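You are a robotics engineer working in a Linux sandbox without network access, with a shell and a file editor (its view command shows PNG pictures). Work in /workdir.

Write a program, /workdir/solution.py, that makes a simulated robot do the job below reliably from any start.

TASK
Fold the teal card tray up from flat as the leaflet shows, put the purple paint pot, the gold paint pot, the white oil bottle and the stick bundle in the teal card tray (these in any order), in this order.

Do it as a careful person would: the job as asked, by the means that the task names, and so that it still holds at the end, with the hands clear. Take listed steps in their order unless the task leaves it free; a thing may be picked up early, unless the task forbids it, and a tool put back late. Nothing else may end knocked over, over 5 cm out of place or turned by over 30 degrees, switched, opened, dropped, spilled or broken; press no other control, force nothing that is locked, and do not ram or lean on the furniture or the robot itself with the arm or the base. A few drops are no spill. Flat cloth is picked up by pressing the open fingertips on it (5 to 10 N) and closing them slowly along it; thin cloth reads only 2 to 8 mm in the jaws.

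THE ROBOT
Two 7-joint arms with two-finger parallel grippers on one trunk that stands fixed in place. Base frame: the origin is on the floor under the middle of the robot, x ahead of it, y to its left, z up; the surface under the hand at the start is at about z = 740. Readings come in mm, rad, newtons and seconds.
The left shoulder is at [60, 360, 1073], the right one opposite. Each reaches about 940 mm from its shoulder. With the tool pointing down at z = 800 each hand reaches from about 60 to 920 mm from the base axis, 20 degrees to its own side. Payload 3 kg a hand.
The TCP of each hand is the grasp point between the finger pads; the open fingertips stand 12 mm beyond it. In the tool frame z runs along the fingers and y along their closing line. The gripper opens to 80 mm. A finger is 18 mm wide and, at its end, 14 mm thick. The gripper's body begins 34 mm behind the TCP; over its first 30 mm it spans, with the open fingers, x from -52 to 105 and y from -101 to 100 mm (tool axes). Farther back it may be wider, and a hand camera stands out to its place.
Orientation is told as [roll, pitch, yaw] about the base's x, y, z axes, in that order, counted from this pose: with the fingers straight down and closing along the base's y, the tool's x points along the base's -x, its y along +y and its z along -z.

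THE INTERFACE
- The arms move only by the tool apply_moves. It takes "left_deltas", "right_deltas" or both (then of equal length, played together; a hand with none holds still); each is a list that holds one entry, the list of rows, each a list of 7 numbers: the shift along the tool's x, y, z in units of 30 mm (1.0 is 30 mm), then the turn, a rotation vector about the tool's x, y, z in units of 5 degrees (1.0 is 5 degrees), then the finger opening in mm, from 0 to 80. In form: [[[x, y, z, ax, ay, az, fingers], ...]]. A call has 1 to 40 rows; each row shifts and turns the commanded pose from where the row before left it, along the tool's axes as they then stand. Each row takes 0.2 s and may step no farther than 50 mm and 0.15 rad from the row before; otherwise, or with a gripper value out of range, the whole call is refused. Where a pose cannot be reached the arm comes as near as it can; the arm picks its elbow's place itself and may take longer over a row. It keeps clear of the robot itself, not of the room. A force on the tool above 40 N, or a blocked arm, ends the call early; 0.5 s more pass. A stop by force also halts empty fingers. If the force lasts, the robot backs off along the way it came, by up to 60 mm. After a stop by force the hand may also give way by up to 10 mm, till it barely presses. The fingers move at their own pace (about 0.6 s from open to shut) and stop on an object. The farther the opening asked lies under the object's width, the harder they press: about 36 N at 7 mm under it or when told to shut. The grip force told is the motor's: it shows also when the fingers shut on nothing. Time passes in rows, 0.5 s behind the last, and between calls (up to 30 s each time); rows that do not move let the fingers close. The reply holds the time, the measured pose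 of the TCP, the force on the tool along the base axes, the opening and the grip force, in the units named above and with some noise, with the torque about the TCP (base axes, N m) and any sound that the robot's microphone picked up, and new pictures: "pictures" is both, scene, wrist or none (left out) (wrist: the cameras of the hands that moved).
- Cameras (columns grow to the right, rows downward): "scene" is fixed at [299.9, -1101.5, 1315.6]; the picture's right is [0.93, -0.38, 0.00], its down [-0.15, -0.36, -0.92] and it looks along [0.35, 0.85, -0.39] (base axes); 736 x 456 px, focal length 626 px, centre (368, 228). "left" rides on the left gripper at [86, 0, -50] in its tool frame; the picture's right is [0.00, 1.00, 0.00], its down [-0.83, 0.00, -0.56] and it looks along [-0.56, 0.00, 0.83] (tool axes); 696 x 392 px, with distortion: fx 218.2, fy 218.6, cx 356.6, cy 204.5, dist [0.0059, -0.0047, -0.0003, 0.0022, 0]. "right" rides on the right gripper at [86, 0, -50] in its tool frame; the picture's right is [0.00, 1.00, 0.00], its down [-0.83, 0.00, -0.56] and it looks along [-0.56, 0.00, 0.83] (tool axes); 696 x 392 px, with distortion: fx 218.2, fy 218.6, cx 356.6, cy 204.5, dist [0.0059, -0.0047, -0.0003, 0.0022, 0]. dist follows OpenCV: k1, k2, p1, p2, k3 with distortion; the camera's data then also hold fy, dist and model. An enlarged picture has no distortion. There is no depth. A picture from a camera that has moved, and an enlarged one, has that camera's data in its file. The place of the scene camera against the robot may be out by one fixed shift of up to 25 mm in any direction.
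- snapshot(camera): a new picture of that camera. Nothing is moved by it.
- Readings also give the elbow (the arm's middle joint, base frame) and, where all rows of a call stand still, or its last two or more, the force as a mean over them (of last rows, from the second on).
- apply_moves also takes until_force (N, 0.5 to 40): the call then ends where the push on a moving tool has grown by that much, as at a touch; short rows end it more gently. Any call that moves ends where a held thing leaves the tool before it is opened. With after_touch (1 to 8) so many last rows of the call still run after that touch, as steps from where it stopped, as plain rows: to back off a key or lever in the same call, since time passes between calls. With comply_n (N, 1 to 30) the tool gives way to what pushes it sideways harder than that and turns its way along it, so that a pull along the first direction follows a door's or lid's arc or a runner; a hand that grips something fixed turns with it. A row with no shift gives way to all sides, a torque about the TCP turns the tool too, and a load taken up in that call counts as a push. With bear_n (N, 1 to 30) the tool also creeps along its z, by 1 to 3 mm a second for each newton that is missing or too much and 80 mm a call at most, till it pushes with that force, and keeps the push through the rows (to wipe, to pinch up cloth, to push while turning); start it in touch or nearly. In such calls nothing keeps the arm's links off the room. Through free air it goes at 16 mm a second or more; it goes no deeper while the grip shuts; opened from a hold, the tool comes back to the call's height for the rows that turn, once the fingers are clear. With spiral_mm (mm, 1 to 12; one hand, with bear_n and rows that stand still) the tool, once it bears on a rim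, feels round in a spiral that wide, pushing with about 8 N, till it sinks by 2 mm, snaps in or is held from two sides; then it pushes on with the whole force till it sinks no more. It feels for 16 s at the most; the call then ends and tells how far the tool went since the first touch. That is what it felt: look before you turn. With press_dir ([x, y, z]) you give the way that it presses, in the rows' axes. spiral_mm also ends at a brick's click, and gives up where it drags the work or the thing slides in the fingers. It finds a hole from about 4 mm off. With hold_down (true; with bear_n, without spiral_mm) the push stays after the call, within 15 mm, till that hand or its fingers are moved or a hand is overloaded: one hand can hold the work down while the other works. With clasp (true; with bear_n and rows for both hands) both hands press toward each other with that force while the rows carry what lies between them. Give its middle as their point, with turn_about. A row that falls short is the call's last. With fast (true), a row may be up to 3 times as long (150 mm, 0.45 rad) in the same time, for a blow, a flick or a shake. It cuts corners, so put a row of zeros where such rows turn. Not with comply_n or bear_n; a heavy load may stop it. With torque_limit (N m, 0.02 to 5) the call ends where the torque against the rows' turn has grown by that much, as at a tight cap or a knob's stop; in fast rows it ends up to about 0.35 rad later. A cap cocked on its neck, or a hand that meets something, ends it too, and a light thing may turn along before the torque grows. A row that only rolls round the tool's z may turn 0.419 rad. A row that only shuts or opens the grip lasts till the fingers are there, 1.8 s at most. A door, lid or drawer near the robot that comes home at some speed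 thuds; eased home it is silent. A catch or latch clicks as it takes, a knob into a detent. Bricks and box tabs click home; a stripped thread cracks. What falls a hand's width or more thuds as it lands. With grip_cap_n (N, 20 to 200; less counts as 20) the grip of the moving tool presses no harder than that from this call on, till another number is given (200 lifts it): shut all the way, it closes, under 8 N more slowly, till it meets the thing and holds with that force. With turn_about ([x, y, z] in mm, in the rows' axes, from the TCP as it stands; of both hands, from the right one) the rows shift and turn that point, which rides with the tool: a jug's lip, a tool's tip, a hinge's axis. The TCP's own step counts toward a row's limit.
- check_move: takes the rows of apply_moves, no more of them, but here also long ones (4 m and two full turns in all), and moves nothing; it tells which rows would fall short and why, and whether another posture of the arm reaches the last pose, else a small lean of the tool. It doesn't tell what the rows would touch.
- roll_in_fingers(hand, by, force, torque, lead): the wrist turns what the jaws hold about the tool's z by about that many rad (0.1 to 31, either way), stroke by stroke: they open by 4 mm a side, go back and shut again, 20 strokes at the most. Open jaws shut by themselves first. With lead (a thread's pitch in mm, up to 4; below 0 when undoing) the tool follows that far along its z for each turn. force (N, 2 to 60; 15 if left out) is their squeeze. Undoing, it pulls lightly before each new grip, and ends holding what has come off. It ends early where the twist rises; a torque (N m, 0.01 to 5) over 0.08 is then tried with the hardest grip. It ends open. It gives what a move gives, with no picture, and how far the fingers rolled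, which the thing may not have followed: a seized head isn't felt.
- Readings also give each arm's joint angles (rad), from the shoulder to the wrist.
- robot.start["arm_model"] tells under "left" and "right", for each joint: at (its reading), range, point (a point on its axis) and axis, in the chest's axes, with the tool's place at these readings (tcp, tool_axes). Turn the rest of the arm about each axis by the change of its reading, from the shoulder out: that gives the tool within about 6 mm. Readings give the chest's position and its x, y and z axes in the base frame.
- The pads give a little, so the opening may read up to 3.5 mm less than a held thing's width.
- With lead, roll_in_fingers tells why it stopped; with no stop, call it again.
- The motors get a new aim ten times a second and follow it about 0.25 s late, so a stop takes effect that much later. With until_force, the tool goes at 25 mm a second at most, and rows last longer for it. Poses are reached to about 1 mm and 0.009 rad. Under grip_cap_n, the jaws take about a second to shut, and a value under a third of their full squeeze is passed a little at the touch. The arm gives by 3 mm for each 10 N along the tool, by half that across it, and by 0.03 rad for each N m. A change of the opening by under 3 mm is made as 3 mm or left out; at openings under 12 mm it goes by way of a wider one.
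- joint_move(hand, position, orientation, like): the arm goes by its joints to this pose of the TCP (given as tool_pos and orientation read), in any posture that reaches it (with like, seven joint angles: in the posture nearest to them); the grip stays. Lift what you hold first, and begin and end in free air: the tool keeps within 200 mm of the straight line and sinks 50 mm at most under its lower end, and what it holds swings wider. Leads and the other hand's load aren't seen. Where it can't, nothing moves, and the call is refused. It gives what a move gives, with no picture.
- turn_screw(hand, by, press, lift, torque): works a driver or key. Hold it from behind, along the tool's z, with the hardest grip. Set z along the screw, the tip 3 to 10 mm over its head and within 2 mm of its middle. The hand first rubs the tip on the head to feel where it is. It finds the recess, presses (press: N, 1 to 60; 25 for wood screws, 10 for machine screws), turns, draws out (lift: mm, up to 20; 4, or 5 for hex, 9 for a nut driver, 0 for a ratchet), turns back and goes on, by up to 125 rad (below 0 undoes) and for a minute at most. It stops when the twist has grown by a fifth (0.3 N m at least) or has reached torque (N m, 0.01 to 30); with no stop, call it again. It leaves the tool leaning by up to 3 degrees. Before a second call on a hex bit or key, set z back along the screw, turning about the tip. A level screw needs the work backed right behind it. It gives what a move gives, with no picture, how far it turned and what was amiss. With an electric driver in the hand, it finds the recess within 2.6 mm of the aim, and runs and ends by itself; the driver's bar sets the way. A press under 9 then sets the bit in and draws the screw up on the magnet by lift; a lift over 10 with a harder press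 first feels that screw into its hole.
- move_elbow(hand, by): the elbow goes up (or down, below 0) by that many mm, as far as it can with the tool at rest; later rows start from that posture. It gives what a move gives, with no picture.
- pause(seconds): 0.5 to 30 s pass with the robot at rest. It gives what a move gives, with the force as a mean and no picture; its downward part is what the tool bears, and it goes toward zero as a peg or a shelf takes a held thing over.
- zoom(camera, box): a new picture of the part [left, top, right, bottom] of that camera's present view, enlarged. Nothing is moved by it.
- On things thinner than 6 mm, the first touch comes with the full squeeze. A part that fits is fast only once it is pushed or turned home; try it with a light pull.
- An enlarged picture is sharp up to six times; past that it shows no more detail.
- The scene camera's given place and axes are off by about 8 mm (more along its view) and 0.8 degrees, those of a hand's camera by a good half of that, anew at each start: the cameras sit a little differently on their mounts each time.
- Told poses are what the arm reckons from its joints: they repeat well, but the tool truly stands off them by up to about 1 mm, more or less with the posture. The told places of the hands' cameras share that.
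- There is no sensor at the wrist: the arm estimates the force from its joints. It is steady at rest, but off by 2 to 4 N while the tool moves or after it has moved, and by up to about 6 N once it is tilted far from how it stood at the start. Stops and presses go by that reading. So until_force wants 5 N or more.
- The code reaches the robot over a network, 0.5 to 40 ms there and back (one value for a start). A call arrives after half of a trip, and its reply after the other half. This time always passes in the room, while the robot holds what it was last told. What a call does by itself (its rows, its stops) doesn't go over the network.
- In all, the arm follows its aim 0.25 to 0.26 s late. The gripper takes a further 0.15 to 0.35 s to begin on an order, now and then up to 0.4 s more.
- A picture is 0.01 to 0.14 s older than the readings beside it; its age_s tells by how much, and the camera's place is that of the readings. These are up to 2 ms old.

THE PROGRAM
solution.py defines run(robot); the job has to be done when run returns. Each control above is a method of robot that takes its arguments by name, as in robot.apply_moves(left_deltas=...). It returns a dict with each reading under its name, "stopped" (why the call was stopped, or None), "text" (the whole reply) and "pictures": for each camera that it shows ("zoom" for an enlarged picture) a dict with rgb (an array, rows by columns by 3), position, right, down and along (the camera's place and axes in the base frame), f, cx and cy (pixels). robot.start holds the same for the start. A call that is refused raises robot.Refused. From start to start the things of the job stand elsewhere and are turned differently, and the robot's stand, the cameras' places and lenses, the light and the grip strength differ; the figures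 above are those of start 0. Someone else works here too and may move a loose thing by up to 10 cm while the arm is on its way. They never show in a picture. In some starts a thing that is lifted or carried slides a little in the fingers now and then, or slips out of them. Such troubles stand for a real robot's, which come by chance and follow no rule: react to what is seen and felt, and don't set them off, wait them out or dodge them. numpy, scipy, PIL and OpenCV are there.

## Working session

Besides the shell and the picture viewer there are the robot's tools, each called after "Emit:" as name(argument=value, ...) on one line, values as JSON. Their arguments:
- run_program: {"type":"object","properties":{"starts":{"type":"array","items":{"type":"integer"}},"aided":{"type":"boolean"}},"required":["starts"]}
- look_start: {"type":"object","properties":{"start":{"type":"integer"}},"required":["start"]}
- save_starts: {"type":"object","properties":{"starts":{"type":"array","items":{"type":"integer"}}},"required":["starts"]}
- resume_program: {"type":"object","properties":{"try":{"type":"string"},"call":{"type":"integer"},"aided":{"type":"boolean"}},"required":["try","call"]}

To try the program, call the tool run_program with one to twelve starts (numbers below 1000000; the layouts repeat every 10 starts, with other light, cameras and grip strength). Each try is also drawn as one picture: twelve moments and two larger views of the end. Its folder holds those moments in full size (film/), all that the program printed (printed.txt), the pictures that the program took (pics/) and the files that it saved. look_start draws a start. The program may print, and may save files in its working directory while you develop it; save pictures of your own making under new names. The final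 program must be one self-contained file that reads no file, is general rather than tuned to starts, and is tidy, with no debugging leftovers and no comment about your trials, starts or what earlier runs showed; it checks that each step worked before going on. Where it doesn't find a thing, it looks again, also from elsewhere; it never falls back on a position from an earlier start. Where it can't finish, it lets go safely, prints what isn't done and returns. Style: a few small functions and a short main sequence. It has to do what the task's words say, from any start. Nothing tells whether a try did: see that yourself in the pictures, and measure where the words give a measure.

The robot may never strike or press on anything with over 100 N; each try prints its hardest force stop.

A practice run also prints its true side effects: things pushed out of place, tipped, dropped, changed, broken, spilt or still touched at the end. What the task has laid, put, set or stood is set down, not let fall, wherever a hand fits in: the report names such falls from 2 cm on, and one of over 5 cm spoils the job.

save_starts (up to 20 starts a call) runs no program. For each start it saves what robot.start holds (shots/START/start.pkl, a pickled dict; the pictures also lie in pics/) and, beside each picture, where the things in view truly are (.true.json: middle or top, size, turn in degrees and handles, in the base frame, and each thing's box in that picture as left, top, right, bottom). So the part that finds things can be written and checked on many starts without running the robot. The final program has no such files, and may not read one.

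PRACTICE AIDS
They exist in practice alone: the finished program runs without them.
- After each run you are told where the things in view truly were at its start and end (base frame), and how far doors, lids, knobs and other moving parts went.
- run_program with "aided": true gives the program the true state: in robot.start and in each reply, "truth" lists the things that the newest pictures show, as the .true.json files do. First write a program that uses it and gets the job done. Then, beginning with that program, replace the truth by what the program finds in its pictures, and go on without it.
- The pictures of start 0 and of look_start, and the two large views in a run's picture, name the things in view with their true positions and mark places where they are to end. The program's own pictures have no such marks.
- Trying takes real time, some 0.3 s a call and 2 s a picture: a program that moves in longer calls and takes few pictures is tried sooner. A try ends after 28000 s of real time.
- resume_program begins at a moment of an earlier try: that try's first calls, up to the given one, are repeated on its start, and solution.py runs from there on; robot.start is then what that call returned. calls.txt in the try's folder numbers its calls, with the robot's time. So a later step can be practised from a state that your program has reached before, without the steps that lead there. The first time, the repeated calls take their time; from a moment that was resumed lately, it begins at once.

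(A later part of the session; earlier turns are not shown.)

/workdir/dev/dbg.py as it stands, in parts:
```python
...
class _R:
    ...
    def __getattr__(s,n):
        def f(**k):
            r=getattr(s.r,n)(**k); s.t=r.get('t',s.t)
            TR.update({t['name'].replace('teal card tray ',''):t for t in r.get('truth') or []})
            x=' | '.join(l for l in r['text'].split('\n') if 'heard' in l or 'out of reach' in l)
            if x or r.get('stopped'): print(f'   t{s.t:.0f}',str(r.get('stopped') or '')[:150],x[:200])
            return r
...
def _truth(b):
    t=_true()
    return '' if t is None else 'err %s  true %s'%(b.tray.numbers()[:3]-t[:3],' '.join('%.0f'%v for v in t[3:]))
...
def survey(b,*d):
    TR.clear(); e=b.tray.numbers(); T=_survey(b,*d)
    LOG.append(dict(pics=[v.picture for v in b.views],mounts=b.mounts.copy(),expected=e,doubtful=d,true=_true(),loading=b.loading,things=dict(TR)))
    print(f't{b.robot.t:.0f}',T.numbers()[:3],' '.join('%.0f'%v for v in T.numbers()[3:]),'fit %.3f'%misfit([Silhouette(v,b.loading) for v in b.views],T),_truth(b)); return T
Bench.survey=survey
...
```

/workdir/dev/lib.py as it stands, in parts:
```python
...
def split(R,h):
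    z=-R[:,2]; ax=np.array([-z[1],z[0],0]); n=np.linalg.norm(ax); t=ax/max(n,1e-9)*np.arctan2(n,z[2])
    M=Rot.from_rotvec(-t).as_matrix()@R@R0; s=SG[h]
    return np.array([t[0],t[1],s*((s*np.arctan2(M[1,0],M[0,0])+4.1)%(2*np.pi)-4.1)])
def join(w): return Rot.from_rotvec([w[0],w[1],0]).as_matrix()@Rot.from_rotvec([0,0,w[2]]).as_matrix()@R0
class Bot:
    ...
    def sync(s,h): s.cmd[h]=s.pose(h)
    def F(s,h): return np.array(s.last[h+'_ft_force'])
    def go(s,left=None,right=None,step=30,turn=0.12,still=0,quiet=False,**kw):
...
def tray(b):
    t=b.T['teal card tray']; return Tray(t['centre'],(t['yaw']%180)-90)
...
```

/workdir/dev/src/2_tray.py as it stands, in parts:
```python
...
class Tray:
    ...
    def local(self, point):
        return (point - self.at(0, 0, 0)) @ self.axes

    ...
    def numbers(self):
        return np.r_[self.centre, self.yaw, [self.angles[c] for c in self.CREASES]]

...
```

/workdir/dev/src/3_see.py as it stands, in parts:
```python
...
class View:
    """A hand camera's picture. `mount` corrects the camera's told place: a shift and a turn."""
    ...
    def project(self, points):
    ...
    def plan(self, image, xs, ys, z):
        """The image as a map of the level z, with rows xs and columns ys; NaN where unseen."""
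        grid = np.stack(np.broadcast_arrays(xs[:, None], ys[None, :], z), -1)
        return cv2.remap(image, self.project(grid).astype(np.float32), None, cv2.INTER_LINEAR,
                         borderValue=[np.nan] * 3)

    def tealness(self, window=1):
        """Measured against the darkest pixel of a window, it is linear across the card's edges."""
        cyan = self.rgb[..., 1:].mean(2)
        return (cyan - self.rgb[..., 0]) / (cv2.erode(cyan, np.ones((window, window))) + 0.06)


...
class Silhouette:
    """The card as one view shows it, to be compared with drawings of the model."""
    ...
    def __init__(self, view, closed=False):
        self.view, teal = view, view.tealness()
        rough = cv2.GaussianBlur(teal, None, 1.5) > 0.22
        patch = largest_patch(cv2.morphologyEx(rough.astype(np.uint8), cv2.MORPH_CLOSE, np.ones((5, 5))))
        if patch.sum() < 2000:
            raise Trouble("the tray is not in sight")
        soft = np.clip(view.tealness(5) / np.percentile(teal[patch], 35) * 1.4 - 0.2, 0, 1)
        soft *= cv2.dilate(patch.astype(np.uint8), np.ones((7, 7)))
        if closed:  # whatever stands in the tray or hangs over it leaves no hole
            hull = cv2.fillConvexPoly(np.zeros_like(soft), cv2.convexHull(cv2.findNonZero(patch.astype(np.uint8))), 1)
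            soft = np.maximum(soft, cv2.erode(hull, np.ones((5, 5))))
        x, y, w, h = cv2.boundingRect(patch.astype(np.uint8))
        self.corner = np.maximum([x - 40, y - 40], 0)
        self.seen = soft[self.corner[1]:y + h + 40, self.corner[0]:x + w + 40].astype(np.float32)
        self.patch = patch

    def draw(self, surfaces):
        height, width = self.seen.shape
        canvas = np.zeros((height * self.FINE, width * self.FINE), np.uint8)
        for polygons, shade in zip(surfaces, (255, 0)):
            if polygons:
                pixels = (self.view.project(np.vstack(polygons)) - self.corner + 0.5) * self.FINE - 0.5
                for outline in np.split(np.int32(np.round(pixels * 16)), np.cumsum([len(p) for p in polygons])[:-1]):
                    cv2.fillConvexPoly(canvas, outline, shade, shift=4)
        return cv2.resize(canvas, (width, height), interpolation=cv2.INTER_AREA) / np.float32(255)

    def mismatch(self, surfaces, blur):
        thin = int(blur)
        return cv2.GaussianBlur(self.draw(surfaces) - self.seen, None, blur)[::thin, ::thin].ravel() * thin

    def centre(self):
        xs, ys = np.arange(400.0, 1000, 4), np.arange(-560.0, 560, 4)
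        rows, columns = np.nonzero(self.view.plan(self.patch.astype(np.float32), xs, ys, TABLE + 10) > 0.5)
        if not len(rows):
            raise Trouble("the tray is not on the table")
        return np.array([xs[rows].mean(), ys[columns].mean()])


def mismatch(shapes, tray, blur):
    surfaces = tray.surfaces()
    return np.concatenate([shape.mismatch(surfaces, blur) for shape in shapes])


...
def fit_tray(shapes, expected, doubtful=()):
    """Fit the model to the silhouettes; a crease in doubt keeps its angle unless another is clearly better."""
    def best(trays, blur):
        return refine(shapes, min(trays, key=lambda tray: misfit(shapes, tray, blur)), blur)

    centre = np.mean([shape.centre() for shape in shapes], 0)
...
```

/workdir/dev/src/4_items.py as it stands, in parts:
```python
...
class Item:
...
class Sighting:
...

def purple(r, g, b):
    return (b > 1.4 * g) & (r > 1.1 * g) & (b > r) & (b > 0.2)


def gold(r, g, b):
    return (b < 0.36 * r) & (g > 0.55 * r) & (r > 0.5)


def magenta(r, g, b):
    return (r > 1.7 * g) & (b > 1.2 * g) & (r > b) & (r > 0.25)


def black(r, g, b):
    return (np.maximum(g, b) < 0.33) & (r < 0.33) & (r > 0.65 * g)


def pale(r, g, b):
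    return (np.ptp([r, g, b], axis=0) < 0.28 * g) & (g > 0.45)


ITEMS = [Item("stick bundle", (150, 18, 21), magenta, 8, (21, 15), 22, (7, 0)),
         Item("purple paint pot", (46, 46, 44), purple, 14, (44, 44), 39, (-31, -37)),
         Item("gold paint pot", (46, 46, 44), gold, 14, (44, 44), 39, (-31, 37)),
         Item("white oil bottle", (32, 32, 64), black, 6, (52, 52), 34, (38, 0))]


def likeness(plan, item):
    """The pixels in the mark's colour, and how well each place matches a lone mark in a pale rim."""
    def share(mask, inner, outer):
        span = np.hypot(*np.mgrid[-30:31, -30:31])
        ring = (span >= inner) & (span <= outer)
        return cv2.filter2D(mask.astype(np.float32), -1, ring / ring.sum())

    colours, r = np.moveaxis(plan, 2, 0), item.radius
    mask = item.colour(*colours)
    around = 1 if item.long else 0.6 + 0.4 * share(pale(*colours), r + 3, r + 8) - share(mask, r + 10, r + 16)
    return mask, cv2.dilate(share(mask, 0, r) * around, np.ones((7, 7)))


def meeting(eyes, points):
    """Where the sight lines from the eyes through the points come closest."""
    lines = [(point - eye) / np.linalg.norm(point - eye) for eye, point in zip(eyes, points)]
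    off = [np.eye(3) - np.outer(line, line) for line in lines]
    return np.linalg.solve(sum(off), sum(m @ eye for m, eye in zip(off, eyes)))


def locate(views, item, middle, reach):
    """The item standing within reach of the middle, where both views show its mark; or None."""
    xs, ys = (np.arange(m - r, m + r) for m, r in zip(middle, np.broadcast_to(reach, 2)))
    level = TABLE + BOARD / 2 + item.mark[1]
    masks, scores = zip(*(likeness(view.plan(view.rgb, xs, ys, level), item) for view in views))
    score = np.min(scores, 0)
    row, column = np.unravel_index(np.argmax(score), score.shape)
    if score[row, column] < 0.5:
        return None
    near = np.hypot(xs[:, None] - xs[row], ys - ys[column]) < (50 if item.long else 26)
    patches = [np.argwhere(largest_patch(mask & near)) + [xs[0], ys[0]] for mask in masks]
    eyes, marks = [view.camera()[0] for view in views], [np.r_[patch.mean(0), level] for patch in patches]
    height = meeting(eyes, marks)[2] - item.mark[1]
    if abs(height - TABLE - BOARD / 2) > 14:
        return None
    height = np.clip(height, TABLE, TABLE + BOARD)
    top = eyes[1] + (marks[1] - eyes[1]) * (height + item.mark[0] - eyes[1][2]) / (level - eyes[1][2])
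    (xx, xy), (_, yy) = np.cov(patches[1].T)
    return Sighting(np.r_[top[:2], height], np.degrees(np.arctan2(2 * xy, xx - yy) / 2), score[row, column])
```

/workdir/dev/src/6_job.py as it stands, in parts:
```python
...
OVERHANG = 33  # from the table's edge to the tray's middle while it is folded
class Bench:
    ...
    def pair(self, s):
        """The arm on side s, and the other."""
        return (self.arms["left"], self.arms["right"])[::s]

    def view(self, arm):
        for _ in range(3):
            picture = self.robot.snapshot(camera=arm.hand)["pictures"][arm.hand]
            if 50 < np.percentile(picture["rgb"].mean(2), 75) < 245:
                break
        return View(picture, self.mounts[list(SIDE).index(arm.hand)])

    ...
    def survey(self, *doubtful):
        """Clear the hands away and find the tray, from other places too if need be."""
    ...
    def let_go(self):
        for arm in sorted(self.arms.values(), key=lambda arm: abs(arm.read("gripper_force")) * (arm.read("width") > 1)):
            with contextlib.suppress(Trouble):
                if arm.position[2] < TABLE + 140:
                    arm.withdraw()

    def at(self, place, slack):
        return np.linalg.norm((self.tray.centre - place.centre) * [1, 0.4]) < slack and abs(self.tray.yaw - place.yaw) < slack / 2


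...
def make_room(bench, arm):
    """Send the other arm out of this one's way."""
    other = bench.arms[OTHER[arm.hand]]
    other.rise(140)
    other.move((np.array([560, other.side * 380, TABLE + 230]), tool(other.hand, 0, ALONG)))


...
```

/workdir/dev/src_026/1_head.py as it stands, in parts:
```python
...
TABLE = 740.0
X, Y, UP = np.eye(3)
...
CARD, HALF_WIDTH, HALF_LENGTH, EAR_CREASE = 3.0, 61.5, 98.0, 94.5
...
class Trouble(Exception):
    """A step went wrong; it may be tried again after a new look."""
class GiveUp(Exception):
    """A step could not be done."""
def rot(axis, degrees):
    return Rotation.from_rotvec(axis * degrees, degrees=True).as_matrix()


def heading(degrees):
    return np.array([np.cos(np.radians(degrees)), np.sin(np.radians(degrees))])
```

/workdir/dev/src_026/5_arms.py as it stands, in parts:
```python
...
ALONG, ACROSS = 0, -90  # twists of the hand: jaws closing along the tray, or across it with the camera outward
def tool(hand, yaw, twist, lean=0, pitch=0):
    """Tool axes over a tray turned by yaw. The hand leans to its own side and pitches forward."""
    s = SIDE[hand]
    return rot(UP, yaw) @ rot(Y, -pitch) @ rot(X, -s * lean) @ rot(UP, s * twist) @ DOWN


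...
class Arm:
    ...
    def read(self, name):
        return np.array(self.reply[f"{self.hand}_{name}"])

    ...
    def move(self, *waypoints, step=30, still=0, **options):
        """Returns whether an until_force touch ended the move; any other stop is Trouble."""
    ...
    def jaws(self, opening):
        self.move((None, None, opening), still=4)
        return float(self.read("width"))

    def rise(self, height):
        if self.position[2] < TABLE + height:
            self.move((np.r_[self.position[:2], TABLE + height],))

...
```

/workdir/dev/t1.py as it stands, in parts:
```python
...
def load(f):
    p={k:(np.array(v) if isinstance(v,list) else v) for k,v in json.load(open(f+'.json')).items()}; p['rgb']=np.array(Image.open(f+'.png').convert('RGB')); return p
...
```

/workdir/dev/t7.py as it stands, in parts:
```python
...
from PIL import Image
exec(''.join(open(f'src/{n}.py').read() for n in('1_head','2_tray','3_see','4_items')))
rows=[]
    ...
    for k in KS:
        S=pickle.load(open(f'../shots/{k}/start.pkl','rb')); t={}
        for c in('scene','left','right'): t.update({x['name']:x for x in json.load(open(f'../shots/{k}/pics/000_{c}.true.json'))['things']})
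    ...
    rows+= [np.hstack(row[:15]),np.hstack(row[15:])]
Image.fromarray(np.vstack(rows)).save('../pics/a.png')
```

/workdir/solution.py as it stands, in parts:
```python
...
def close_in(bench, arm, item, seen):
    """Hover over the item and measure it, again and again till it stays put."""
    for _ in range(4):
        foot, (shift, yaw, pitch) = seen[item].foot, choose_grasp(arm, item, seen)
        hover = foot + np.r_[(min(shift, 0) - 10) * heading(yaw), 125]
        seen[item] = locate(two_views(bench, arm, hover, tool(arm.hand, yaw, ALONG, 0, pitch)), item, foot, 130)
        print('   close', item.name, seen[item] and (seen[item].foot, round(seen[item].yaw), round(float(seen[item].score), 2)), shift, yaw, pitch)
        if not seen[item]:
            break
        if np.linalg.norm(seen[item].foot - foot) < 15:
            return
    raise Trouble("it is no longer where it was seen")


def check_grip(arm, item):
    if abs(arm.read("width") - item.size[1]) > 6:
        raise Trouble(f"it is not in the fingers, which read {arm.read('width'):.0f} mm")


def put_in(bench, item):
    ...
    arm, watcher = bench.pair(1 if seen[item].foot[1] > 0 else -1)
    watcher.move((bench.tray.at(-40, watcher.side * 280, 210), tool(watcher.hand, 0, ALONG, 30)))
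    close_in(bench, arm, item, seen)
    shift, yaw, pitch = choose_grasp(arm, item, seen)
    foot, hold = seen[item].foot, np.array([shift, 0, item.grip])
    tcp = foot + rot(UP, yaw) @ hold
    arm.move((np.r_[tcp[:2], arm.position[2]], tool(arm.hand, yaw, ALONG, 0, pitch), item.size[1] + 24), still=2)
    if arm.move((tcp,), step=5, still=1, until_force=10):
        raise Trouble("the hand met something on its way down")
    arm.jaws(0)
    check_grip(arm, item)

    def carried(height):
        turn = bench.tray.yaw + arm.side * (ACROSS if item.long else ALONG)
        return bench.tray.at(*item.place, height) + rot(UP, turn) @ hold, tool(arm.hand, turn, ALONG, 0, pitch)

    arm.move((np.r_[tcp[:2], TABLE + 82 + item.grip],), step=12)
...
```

View /workdir/runs/028_start7/film.png

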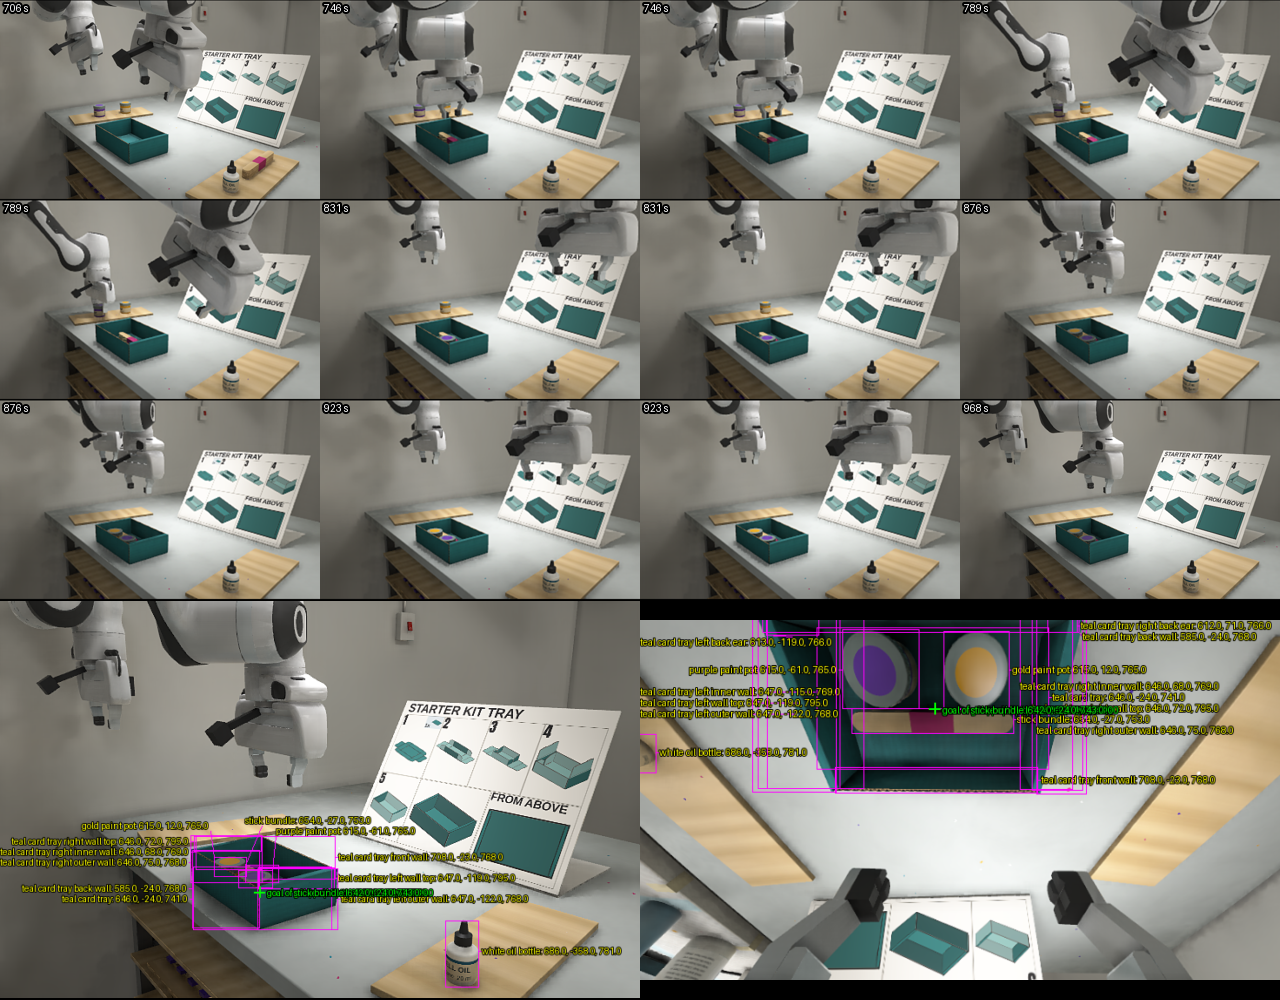

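```bash
cd /workdir/dev; cat > t8.py <<'E'
import sys,time,glob
from t1 import load
from PIL import Image
exec(''.join(open(f'src/{n}.py').read() for n in('1_head','2_tray','3_see','4_items')))
np.set_printoptions(precision=2,suppress=True,linewidth=160)
m=np.array([5.5,-3.9,7.4,0.4,0.1,-0.4,-1.7,2.,3.1,0.,-0.4,0.7]).reshape(2,6)
V=lambda f:View(load('../runs/028_start7/pics/'+f),m[int('right' in f)])
row=[]
for f,c in [('338_left',(702,305)),('340_left',(702,305)),('451_right',(615,13)),('453_right',(615,13)),('451_right',(615,-60)),('453_right',(615,-60))]:
    v=V(f); P=v.plan(v.rgb,c[0]+np.arange(-40.,40),c[1]+np.arange(-40.,40),790); print(f,v.white,P[40,40],P[35,45],P[40,59],P[21,40]); row.append(np.uint8(np.clip(np.nan_to_num(P)*170,0,255)))
a=cv2.resize(np.hstack(row),None,fx=2.9,fy=2.9)
b=np.hstack([V('355_left').picture['rgb'],V('338_left').picture['rgb']])
v=V('338_left'); P=np.uint8(np.clip(np.nan_to_num(v.plan(v.picture['rgb'].astype('f4'),np.arange(1100.,450,-2),np.arange(900.,-492,-2),740)),0,255))
for y in range(800,-400,-100): cv2.putText(P,str(y),((900-y)//2,12),0,.35,(255,255,0)); cv2.line(P,((900-y)//2,0),((900-y)//2,325),(255,0,0),1)
Image.fromarray(np.vstack([a[:,:1392],b,np.hstack([P,P*0])])).save('../pics/a.png')
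E
python3 t8.py
```

```text
338_left [210. 216. 215.] [0.9  0.82 1.09] [0.85 0.78 1.04] [0.71 0.74 0.75] [0.82 0.86 0.87]
340_left [203. 210. 211.] [0.36 0.21 0.57] [0.36 0.23 0.57] [0.4  0.42 0.41] [0.41 0.44 0.44]
451_right [208. 208. 202.] [1.02 0.77 0.28] [1.01 0.76 0.24] [0.64 0.7  0.69] [0.58 0.63 0.62]
453_right [193. 193. 187.] [0.85 0.69 0.47] [0.86 0.68 0.43] [0.73 0.75 0.75] [0.45 0.48 0.47]
451_right [208. 208. 202.] [0.65 0.53 0.82] [0.64 0.51 0.82] [0.79 0.8  0.81] [0.5  0.54 0.52]
453_right [193. 193. 187.] [0.36 0.21 0.54] [0.34 0.19 0.52] [0.36 0.37 0.4 ] [0.37 0.39 0.38]
```

View /workdir/pics/a.png

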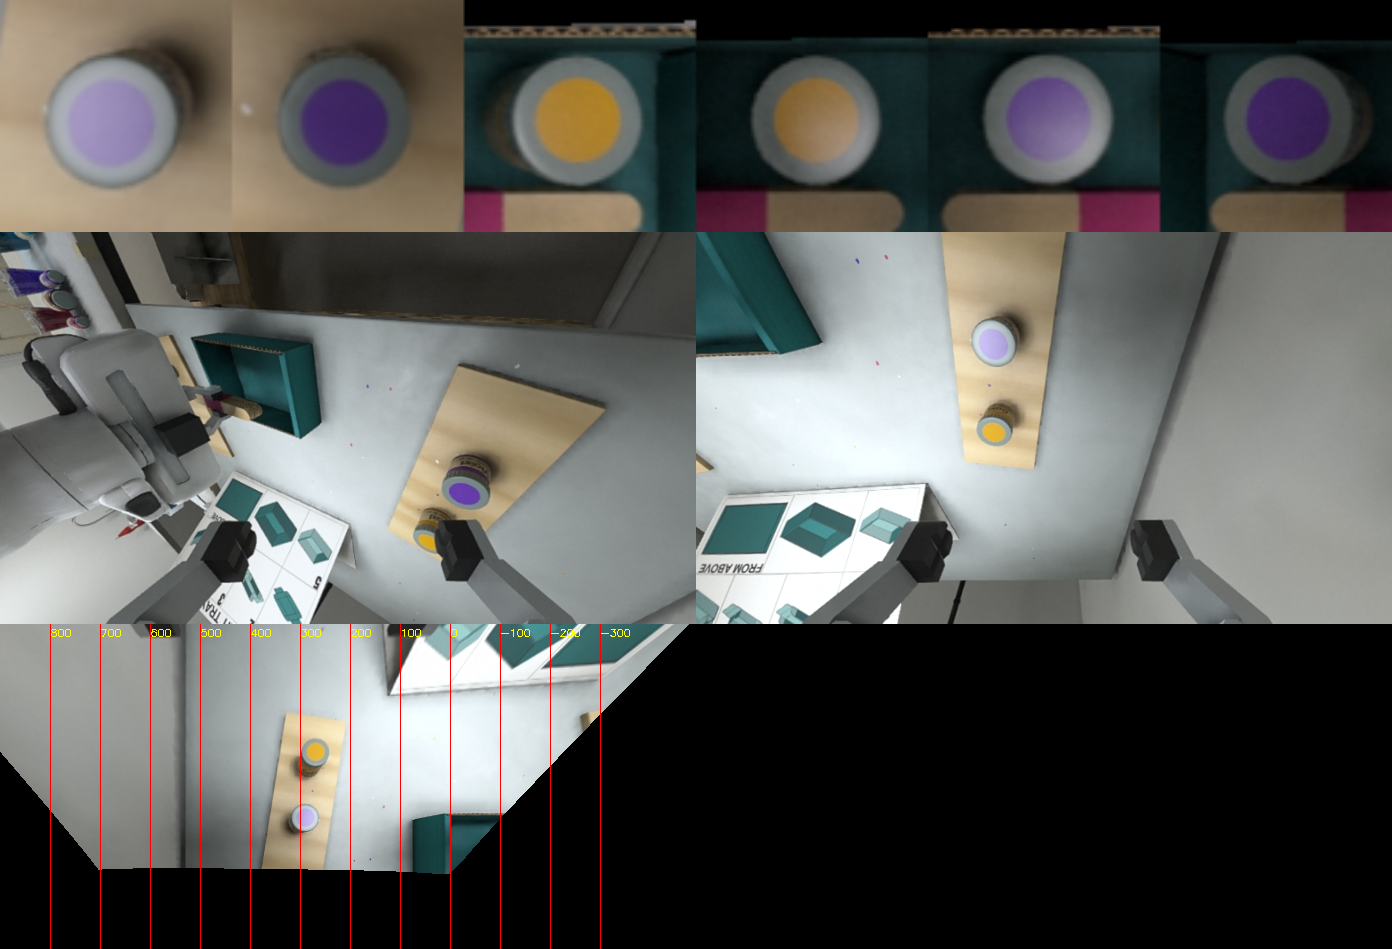

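```bash
cd /workdir/dev; cat > t9.py <<'E'
import sys,pickle,json
from PIL import Image
exec(''.join(open(f'src/{n}.py').read() for n in('1_head','2_tray','3_see')))
ims=[]
for k in range(10):
    S=pickle.load(open(f'../shots/{k}/start.pkl','rb')); out=[]
    for h,ys in(('left',np.arange(700.,0,-3)),('right',np.arange(0.,-700,-3))):
        v=View(S['pictures'][h],np.zeros(6)); out.append(np.uint8(np.clip(np.nan_to_num(v.plan(v.picture['rgb'].astype('f4'),np.arange(1050.,500,-3),ys,740)),0,255)))
    P=np.ascontiguousarray(np.hstack(out))
    for y in (600,500,400,-400,-500,-600): cv2.putText(P,str(abs(y)//100),((700-y)//3+2,10),0,.35,(255,255,0)); cv2.line(P,((700-y)//3,0),((700-y)//3,325),(255,0,0),1)
    cv2.putText(P,str(k),(230,175),0,.6,(255,255,0)); ims.append(P)
ims+=[ims[0]*0]*2
Image.fromarray(np.vstack([np.hstack(ims[i:i+3]) for i in range(0,12,3)])).save('../pics/a.png')
E
python3 t9.py
```

```text
(no output)
```

View /workdir/pics/a.png

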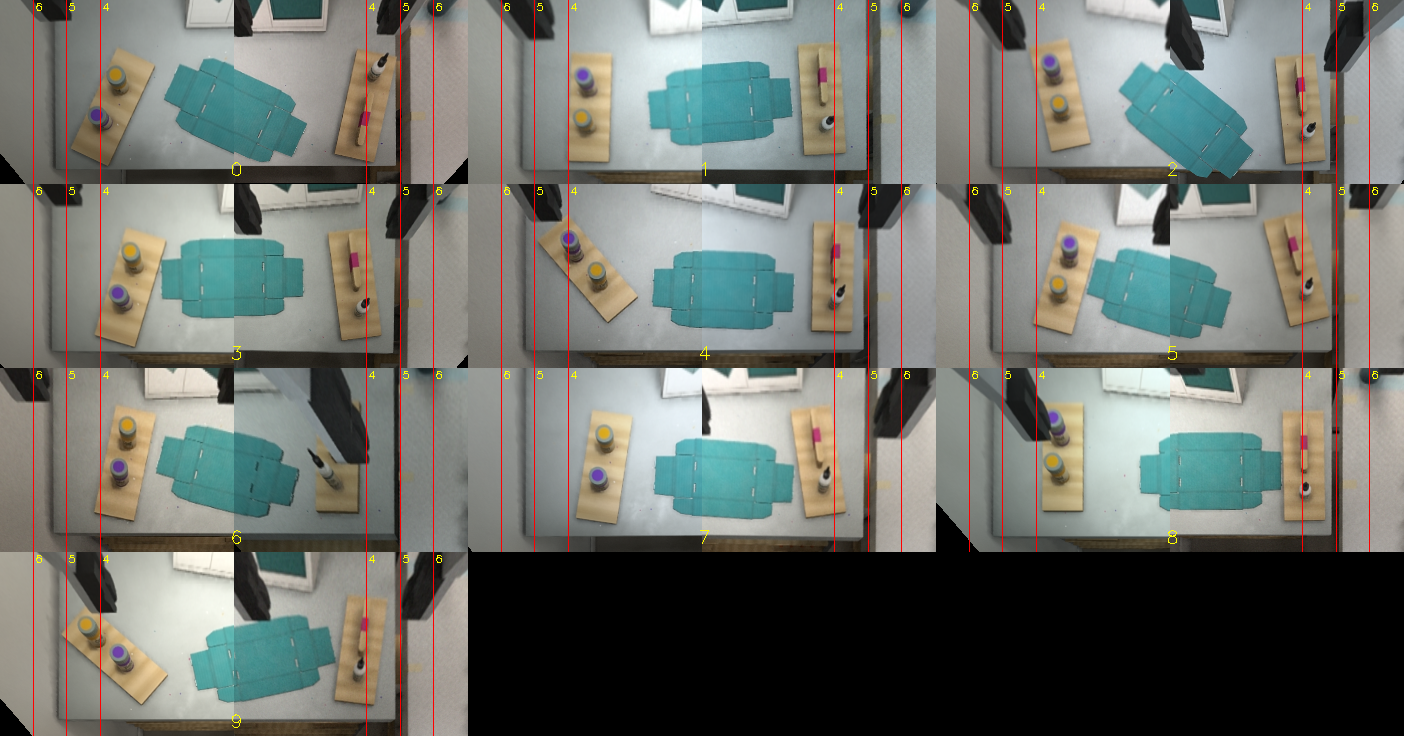

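```bash
cd /workdir/dev; python3 - <<'E'
p='src/4_items.py'; s=open(p).read()
a=s.index('def purple('); b=s.index('def meeting(')
s=s[:a]+'''def purple(r, g, b):
    return (b - g > 0.14) & (r - g > 0.03) & (b > r)


def gold(r, g, b):
    return (r - b > 0.22) & (g - b > 0.12) & (r > 0.9 * g)


def magenta(r, g, b):
    return (r - g > 0.18) & (b - g > 0.03) & (r > b)


def black(r, g, b):
    return (np.maximum(g, b) < 0.33) & (r < 0.33) & (r > 0.65 * g)


def grey(r, g, b):
    return (np.ptp([r, g, b], axis=0) < 0.28 * g) & (g > 0.3)


ITEMS = [Item("stick bundle", (150, 18, 21), magenta, 8, (21, 15), 22, (7, 0)),
         Item("purple paint pot", (46, 46, 44), purple, 14, (44, 44), 36, (-31, -37)),
         Item("gold paint pot", (46, 46, 44), gold, 14, (44, 44), 36, (-31, 37)),
         Item("white oil bottle", (32, 32, 64), black, 6, (52, 52), 34, (38, 0))]


def likeness(plan, item):
    """The small patches in the mark's colour, and how well each place matches the mark in its rim."""
    def share(mask, inner, outer):
        span = np.hypot(*np.mgrid[-24:25, -24:25])
        ring = (span >= inner) & (span <= outer)
        return cv2.filter2D(mask.astype(np.float32), -1, ring / ring.sum())

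    colours, r = np.moveaxis(plan, 2, 0), item.radius
    mask = cv2.morphologyEx(item.colour(*colours).astype(np.uint8), cv2.MORPH_OPEN, np.ones((5, 5)))
    _, labels, stats, _ = cv2.connectedComponentsWithStats(mask)
    mask = (mask > 0) & (stats[:, 2:4].max(1) < (90 if item.long else 45))[labels]
    rim = 1 if item.long else 0.5 + 0.5 * share(grey(*colours), r + 3, r + 8)
    return mask, cv2.dilate(share(mask, 0, r) * rim, np.ones((7, 7)))


'''+s[b:]
s=s.replace("if score[row, column] < 0.5:","if score[row, column] < 0.55:")
open(p,'w').write(s)

p='src/3_see.py'; s=open(p).read()
a=s.index('    def draw(self'); b=s.index('    def mismatch(self')
s=s[:a]+'''    def draw(self, surfaces):
        height, width = self.seen.shape
        faces, edges = np.zeros((2, height * self.FINE, width * self.FINE), np.uint8)
        for canvas, polygons in zip((faces, edges), surfaces):
            if polygons:
                pixels = (self.view.project(np.vstack(polygons)) - self.corner + 0.5) * self.FINE - 0.5
                corners = np.int32(np.round(pixels * 16))
                for outline in np.split(corners, np.cumsum([len(p) for p in polygons])[:-1]):
                    cv2.fillConvexPoly(canvas, outline, 255, shift=4)
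        if self.closed:
            edges &= ~cv2.erode(faces, np.ones((7 * self.FINE, 7 * self.FINE)))
        return cv2.resize(faces & ~edges, (width, height), interpolation=cv2.INTER_AREA) / np.float32(255)

'''+s[b:]
s=s.replace("self.view, teal = view, view.tealness()","self.view, self.closed, teal = view, closed, view.tealness()")
open(p,'w').write(s)
E
cat > src/7_load.py <<'E'
# ---------------------------------------------------------------- loading

CARRY = 82  # height of a carried item's foot: over the walls and the other items


def two_views(bench, arm, position, axes):
    """A view from beside the position, toward the robot's middle, then one from the position itself."""
    views, inward = [], -np.copysign(1, axes[1, 1] * position[1]) * axes[:, 1]
    arm.rise(140)
    for aside in (80, 0):
        arm.move((position + aside * (inward + UP / 4), axes, 80), still=1)
        views.append(bench.view(arm))
    return views


def take_stock(bench):
    """Find the items in the tray and on both sides of it, looking from elsewhere while any is missing."""
    seen, edge = {}, bench.station.centre[0] - OVERHANG
    for back, y, height in ((0, 310, 220), (70, 250, 300), (-50, 350, 180)):
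        arm = bench.pair(1 if bench.tray.centre[1] > 0 else -1)[0]
        make_room(bench, arm)
        places = [(arm, bench.tray.at(60 - back / 2, arm.side * 40, height - 40))]
        places += [(arm, np.array([750 - back, arm.side * y, TABLE + height])) for arm in bench.pair(arm.side)]
        for arm, position in places:
            views = two_views(bench, arm, position, tool(arm.hand, 0, ALONG))
            for item in ITEMS:
                sighting = locate(views, item, [edge + 200, position[1] * 0.8], [210, 290])
                if sighting and (item not in seen or sighting.score > seen[item].score):
                    seen[item] = sighting
        print('   seen', [(o.name[:4], bench.tray.local(s.foot) if in_tray(bench, s) else s.foot, round(float(s.score), 2)) for o, s in seen.items()])
        if len(seen) == len(ITEMS):
            break
    return seen


def in_tray(bench, sighting):
    return sighting is not None and np.all(abs(bench.tray.local(sighting.foot)[:2]) < [55, 85])


def choose_grasp(bench, arm, item, seen):
    """The plainest grasp (shift along the item, yaw, pitch) within reach and clear of everything else."""
    tops = [(seen[other].foot + other.size[2] * UP, other.size[1] / 2) for other in seen if other != item]
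    tops += [(bench.tray.at(a * 58, along, 57), 5) for a in (-1, 0, 1) for along in range(-96, 97, 32)]

    def room(grasp):
        shift, yaw, pitch = grasp
        (cos, sin), tcp = heading(yaw), seen[item].foot + np.r_[shift * heading(yaw), item.grip]
        reach = 800 + 3.5 * pitch * cos - np.hypot(*(tcp[:2] - [60, arm.side * 360]))
        gaps = [reach, 535 - abs(tcp[1]) - max(101 * abs(cos) + 35 * abs(sin), -105 * arm.side * sin, 70)]
        for top, radius in tops:
            x, y, z = (top - tcp) @ rot(UP, yaw)
            low, high, half = (-105, 52, 101) if z > 30 - 1.8 * pitch else (-9, 9, item.size[1] / 2 + 34)
            gaps.append(np.hypot(max(low - x, x - high, 0), max(abs(y) - half, 0)) - radius)
        return min(*gaps, 8)

    shifts = (0, -25, 25, -45, 45) if item.long else (0,)
    turns = (0, -180) if item.long else (0, -30, 30, -60, 60, -90, 90)
    yaws = item.long * seen[item].yaw + arm.side * np.array(turns)
    return max(((shift, yaw, pitch) for pitch in (0, 6, 12) for shift in shifts for yaw in yaws), key=room)


def close_in(bench, arm, item, seen):
    """Hover over the item and measure it, again and again till it stays put."""
    for _ in range(4):
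        foot, (shift, yaw, pitch) = seen[item].foot, choose_grasp(bench, arm, item, seen)
        hover = foot + np.r_[(min(shift, 0) - 10) * heading(yaw), 125]
        seen[item] = locate(two_views(bench, arm, hover, tool(arm.hand, yaw, ALONG, 0, pitch)), item, foot, 130)
        print('   close', item.name, seen[item] and (seen[item].foot, round(seen[item].yaw), round(float(seen[item].score), 2)), shift, round(yaw), pitch)
        if not seen[item]:
            break
        if np.linalg.norm(seen[item].foot - foot) < 15:
            return
    raise Trouble("it is no longer where it was seen")


def set_down(arm, item, position, axes):
    """Carry the item over its place, lower it till it stands there, and let go."""
    arm.rise(CARRY + item.grip)
    arm.move((np.r_[position[:2], arm.position[2]], axes), step=20, still=1)
    if not arm.move((position + 16 * UP,), step=5, until_force=7):
        arm.move((position - 12 * UP,), step=1.5, still=1, until_force=7)
    print('   down', arm.position[2] - position[2], arm.read('ft_force'), arm.read('width'))
    if arm.position[2] > position[2] + 16:
        raise Trouble("something is in its place")
    arm.jaws(item.size[1] + 7)
    arm.shift(75 * UP, step=8)


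def put_in(bench, item, seen):
    """Pick the item up and stand it in the tray; if that fails, put it back."""
    arm = bench.pair(1 if seen[item].foot[1] > 0 else -1)[0]
    make_room(bench, arm)
    close_in(bench, arm, item, seen)
    shift, yaw, pitch = choose_grasp(bench, arm, item, seen)

    def holding(foot, turn):
        return foot + rot(UP, turn) @ [shift, 0, item.grip], tool(arm.hand, turn, ALONG, 0, pitch)

    def in_place(height):
        return holding(bench.tray.at(*item.place, height), bench.tray.yaw + item.long * arm.side * ACROSS)

    tcp, axes = holding(seen[item].foot, yaw)
    arm.move((np.r_[tcp[:2], arm.position[2]], axes, item.size[1] + 24), still=2)
    if arm.move((tcp,), step=5, still=1, until_force=10):
        raise Trouble("the hand met something on its way down")
    if abs(arm.jaws(0) - item.size[1]) > 6:
        raise Trouble("it is not in the fingers")
    try:
        arm.move((np.r_[tcp[:2], TABLE + CARRY + item.grip],), step=12)
        arm.move(in_place(CARRY), step=20, still=1)
        now = fit_tray([Silhouette(bench.view(arm), True)], bench.tray)
        print('   watch', now.numbers()[:5], arm.read('width'))
        bench.tray = bench.tray if bench.at(now, 7) else now
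        if arm.read("width") < 3:
            raise Trouble("it slipped out of the fingers")
        set_down(arm, item, *in_place(CARD))
    except Trouble:
        if 3 < arm.read("width") < item.size[1] + 3 and arm.opening == 0:
            set_down(arm, item, tcp, axes)
        raise


def load_tray(bench):
    bench.loading = True
    for count in itertools.count():
        seen = take_stock(bench)
        left_out = [item for item in ITEMS if not in_tray(bench, seen.get(item))]
        if not left_out:
            return
        item = next((item for item in left_out if item in seen), None)
        if not item or count == 12:
            raise GiveUp("still to be put in the tray: " + ", ".join(item.name for item in left_out))
        try:
            put_in(bench, item, seen)
        except Trouble as trouble:
            print(f"{item.name}: {trouble}")
            bench.let_go()
        bench.survey()


E
python3 - <<'E'
p='dbg.py'; s=open(p).read()
s=s.replace("            return r\n","            EL[0]=max(EL[0],r.get('left_elbow',[0,0])[1]); EL[1]=min(EL[1],r.get('right_elbow',[0,0])[1])\n            return r\n").replace("LOG=[]","LOG=[]; EL=[0,0]")
s=s.replace("T),_truth(b)); return T","T),_truth(b),'el %.0f %.0f'%tuple(EL)); EL[:]=0,0; return T").replace("str(r.get('stopped') or '')[:150]","str(r.get('stopped') or '').replace('the force on the tool changed by as much as was asked','touch').split('; the commanded')[0][:150]")
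open(p,'w').write(s)
E
sed -i 's/| cut -c1-220/| sed "s\/array\/\/g" | cut -c1-220/' pr; sed -i 's/np.array(\[560, other.side \* 380/np.array([600, other.side * 350/' src/6_job.py
./mk2 dbg.py resume_load.py
```

```text
(no output)
```

Emit:
resume_program(try="runs/026_start7", call=279, aided=true)

```text
start 7: the program ran to its end; ended at 938 s after 159 calls; force stops 0; side effects: none; picture: runs/029_start7/film.png
truly, at the start (base frame, mm): teal card tray middle [718.0, -61.0, 741.0], turned -93.0 degrees; purple paint pot middle [702.0, 305.0, 771.0], turned -99.0 degrees; teal card tray inside top [722.0, -61.0, 743.0], turned -93.0 degrees; gold paint pot middle [811.0, 288.0, 771.0], turned -99.0 degrees; white oil bottle middle [686.0, -358.0, 781.0], turned -81.0 degrees; stick bundle middle [819.0, -336.0, 759.0], turned 9.0 degrees; teal card tray left inner wall middle [728.0, 123.0, 741.0], turned to 0.0 degrees (shut 90.0, open 0.0); teal card tray left front ear middle [638.0, 65.0, 741.0], turned to 0.0 degrees (shut 90.0, open 0.0); pot board middle [752.0, 297.0, 744.0], turned -99.0 degrees; teal card tray left wall top middle [726.0, 93.0, 741.0], turned to 0.0 degrees (shut 90.0, open 0.0); teal card tray left outer wall middle [724.0, 64.0, 741.0], turned to 0.0 degrees (shut 90.0, open 0.0); teal card tray right front ear middle [624.0, -178.0, 741.0], turned to 0.0 degrees (shut 90.0, open 0.0); teal card tray left back ear middle [811.0, 56.0, 741.0], turned to 0.0 degrees (shut 90.0, open 0.0); teal card tray right inner wall middle [707.0, -245.0, 741.0], turned to 0.0 degrees (shut 90.0, open 0.0); teal card tray right wall top middle [709.0, -216.0, 741.0], turned to 0.0 degrees (shut 90.0, open 0.0);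 teal card tray front wall middle [629.0, -56.0, 741.0], turned to 0.0 degrees (shut 90.0, open 0.0)
truly, at the end (base frame, mm): teal card tray middle [646.0, -23.0, 741.0], turned 90.0 degrees; purple paint pot middle [614.0, -58.0, 765.0], turned -99.0 degrees; teal card tray inside top [642.0, -23.0, 743.0], turned 90.0 degrees; gold paint pot middle [613.0, 15.0, 765.0], turned -99.0 degrees; white oil bottle middle [682.0, -24.0, 775.0], turned -81.0 degrees; stick bundle middle [655.0, -26.0, 753.0], turned 90.0 degrees; pot board middle [752.0, 297.0, 744.0], turned -99.0 degrees; sundries board middle [770.0, -344.0, 744.0], turned -81.0 degrees; teal card tray left wall top middle [647.0, -118.0, 795.0], turned to 86.2 degrees (shut 90.0, open 0.0); teal card tray left outer wall middle [647.0, -121.0, 768.0], turned to 89.5 degrees (shut 90.0, open 0.0); teal card tray left inner wall middle [647.0, -114.0, 769.0], turned to 93.0 degrees (shut 90.0, open 0.0); teal card tray right wall top middle [646.0, 72.0, 795.0], turned to 85.0 degrees (shut 90.0, open 0.0); teal card tray right front ear middle [680.0, 72.0, 767.0], turned to 89.5 degrees (shut 90.0, open 0.0); teal card tray right outer wall middle [646.0, 76.0, 768.0], turned to 89.5 degrees (shut 90.0, open 0.0); teal card tray right inner wall middle [646.0, 69.0, 769.0], turned to 94.2 degrees (shut 90.0, open 0.0); teal card tray front wall middle [708.0, -23.0, 768.0], turned to 90.2 degrees (shut 90.0, open 0.0)
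truly, parts that move: teal card tray left inner wall turns from 90 (shut) to 0 (open) degrees: 0 at the start, 0 to 93 on the way, 93 at the end; teal card tray left front ear turns from 90 (shut) to 0 (open) degrees: 0 at the start, 0 to 89.5 on the way, 89.5 at the end; teal card tray left wall top turns from 90 (shut) to 0 (open) degrees: 0 at the start, 0 to 86.2 on the way, 86.2 at the end; teal card tray left outer wall turns from 90 (shut) to 0 (open) degrees: 0 at the start, 0 to 89.5 on the way, 89.5 at the end; teal card tray right front ear turns from 90 (shut) to 0 (open) degrees: 0 at the start, 0 to 89.5 on the way, 89.5 at the end; teal card tray left back ear turns from 90 (shut) to 0 (open) degrees: 0 at the start, 0 to 89.5 on the way, 89.5 at the end; teal card tray right inner wall turns from 90 (shut) to 0 (open) degrees: 0 at the start, 0 to 94.2 on the way, 94.2 at the end; teal card tray right wall top turns from 90 (shut) to 0 (open) degrees: 0 at the start, 0 to 85 on the way, 85 at the end
 90 90 179 179 el 386 -476
   seen [('stic', array([ 6.8, -2.8,  7. ]), 1.0), ('purp', array([-32.5, -34.1,   0.8]), 0.99), ('gold', array([-33.3,  39.5,   1.5]), 0.99), ('whit', array([ 687.2, -356.4,  740. ]), 0.87)]
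   close white oil bottle (array([ 687. , -356. ,  741.1]), 2, 0.83) 0 0 0
   true [686.0, -358.0, 781.0] -81.0 0 [749.0, 813.0]
   watch [647.  -21.5   0.3  89.3  89.6] 29.5
   t914 stopped in row 19 (right hand): touch 
   down -4.5 [-1.8 -2.  -1. ] 29.5
t924 [647.2 -22.7   0.1] 90 92 90 90 90 90 90 90 180 180 fit 0.001 err [1.2 0.3 0.1]  true 90 90 90 90 -99 -99 90 90 179 179 el 393 -472
   seen [('stic', array([ 7.8, -3.1,  5.6]), 1.0), ('purp', array([-32.2, -34.4,   0. ]), 0.97), ('gold', array([-33.1,  39.6,   0.6]), 0.98), ('whit', array([34.7, -0.6,  0. ]), 0.88)]
```

```bash
cd /workdir; dev/pr
```

```text
t708 [647.2 -22.6   0.1] 90 92 90 90 90 90 90 90 180 180 fit 0.003 err [1.2 0.4 0.1]  true 90 90 -99 -99 -99 -99 90 90 179 179 el 350 -514
   seen [('stic', ([ 813.5, -319. ,  744.1]), 1.0), ('whit', ([ 686.7, -355.9,  740. ]), 0.87), ('purp', ([704.2, 303.3, 746.3]), 1.0), ('gold', ([812.5, 286.2, 746.6]), 1.0)]
   close stick bundle (([ 819.4, -335.1,  748.7]), 8, 1.0) 0 160 0
   close stick bundle (([ 820.5, -334.7,  745.1]), 9, 1.0) 0 8 0
   true [819.0, -336.0, 759.0] 9.0 0 [749.0, 770.0]
   watch [646.1 -21.    0.2  89.7  90.8] 16.7
   t761 stopped in row 16 (right hand): touch 
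   down -3.6000000000000227 [-0.5 -1.6  0.5] 16.7
t772 [647.3 -22.6   0.1] 90 92 90 90 90 90 90 90 180 180 fit 0.001 err [1.3 0.4 0.1]  true 90 90 -99 90 -99 90 90 90 179 179 el 383 -514
   seen [('stic', ([ 6.9, -2.9,  6.3]), 1.0), ('whit', ([ 686.9, -356.1,  740. ]), 0.87), ('purp', ([703.9, 303. , 746.3]), 1.0), ('gold', ([812.6, 285.9, 745.9]), 1.0)]
   close purple paint pot (([704. , 303.3, 746.4]), -52, 1.0) 0 0 0
   true [702.0, 305.0, 771.0] -99.0 0 [749.0, 793.0]
   watch [647.3 -24.    0.3  90.8  92. ] 45.3
   t814 stopped in row 17 (left hand): touch 
   down -2.3999999999999773 [-0.3 -1.1 -0.1] 45.3
t823 [647.2 -22.8   0.1] 90 92 90 90 90 90 90 90 180 180 fit 0.001 err [1.2 0.2 0.1]  true 90 90 -99 -99 -99 90 90 90 179 179 el 386 -502
   seen [('stic', ([ 7.6, -2.5,  4.8]), 1.0), ('purp', ([-32.1, -34.1,   0. ]), 0.97), ('whit', ([ 687.1, -356. ,  740. ]), 0.87), ('gold', ([812.9, 285.9, 745.8]), 1.0)]
   close gold paint pot (([812.8, 286.3, 746.3]), 16, 1.0) 0 0 0
   true [811.0, 288.0, 771.0] -99.0 0 [749.0, 793.0]
   watch [647.7 -23.9   0.1  91.1  91.9] 45.3
   t864 stopped in row 17 (left hand): touch 
   down -1.7999999999999545 [-0.2 -1.8  0.2] 45.3
t873 [647.3 -22.8   0.2] 90 92 90 90 90 90 90 90 180 180 fit 0.001 err [1.3 0.2 0.2]  true 90 90 -99 -99 -99 90 90 90 179 179 el 386 -476
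   seen [('stic', ([ 6.8, -2.8,  7. ]), 1.0), ('purp', ([-32.5, -34.1,   0.8]), 0.99), ('gold', ([-33.3,  39.5,   1.5]), 0.99), ('whit', ([ 687.2, -356.4,  740. ]), 0.87)]
   close white oil bottle (([ 687. , -356. ,  741.1]), 2, 0.83) 0 0 0
   true [686.0, -358.0, 781.0] -81.0 0 [749.0, 813.0]
   watch [647.  -21.5   0.3  89.3  89.6] 29.5
   t914 stopped in row 19 (right hand): touch 
   down -4.5 [-1.8 -2.  -1. ] 29.5
t924 [647.2 -22.7   0.1] 90 92 90 90 90 90 90 90 180 180 fit 0.001 err [1.2 0.3 0.1]  true 90 90 90 90 -99 -99 90 90 179 179 el 393 -472
   seen [('stic', ([ 7.8, -3.1,  5.6]), 1.0), ('purp', ([-32.2, -34.4,   0. ]), 0.97), ('gold', ([-33.1,  39.6,   0.6]), 0.98), ('whit', ([34.7, -0.6,  0. ]), 0.88)]
```

```bash
cd /workdir/dev; sed -i 's/black, 6, (52, 52), 34/black, 6, (48, 47), 36/' src/4_items.py; python3 - <<'E'
p='src/4_items.py'; s=open(p).read()
s=s.replace('''    return Sighting(np.r_[top[:2], height], np.degrees(np.arctan2(2 * xy, xx - yy) / 2), score[row, column])''','''    merit = score[row, column] - np.linalg.norm(top - eyes[1]) / 2000
    return Sighting(np.r_[top[:2], height], np.degrees(np.arctan2(2 * xy, xx - yy) / 2), merit)''')
open(p,'w').write(s)
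E
./mk2 dbg.py
```

```text
(no output)
```

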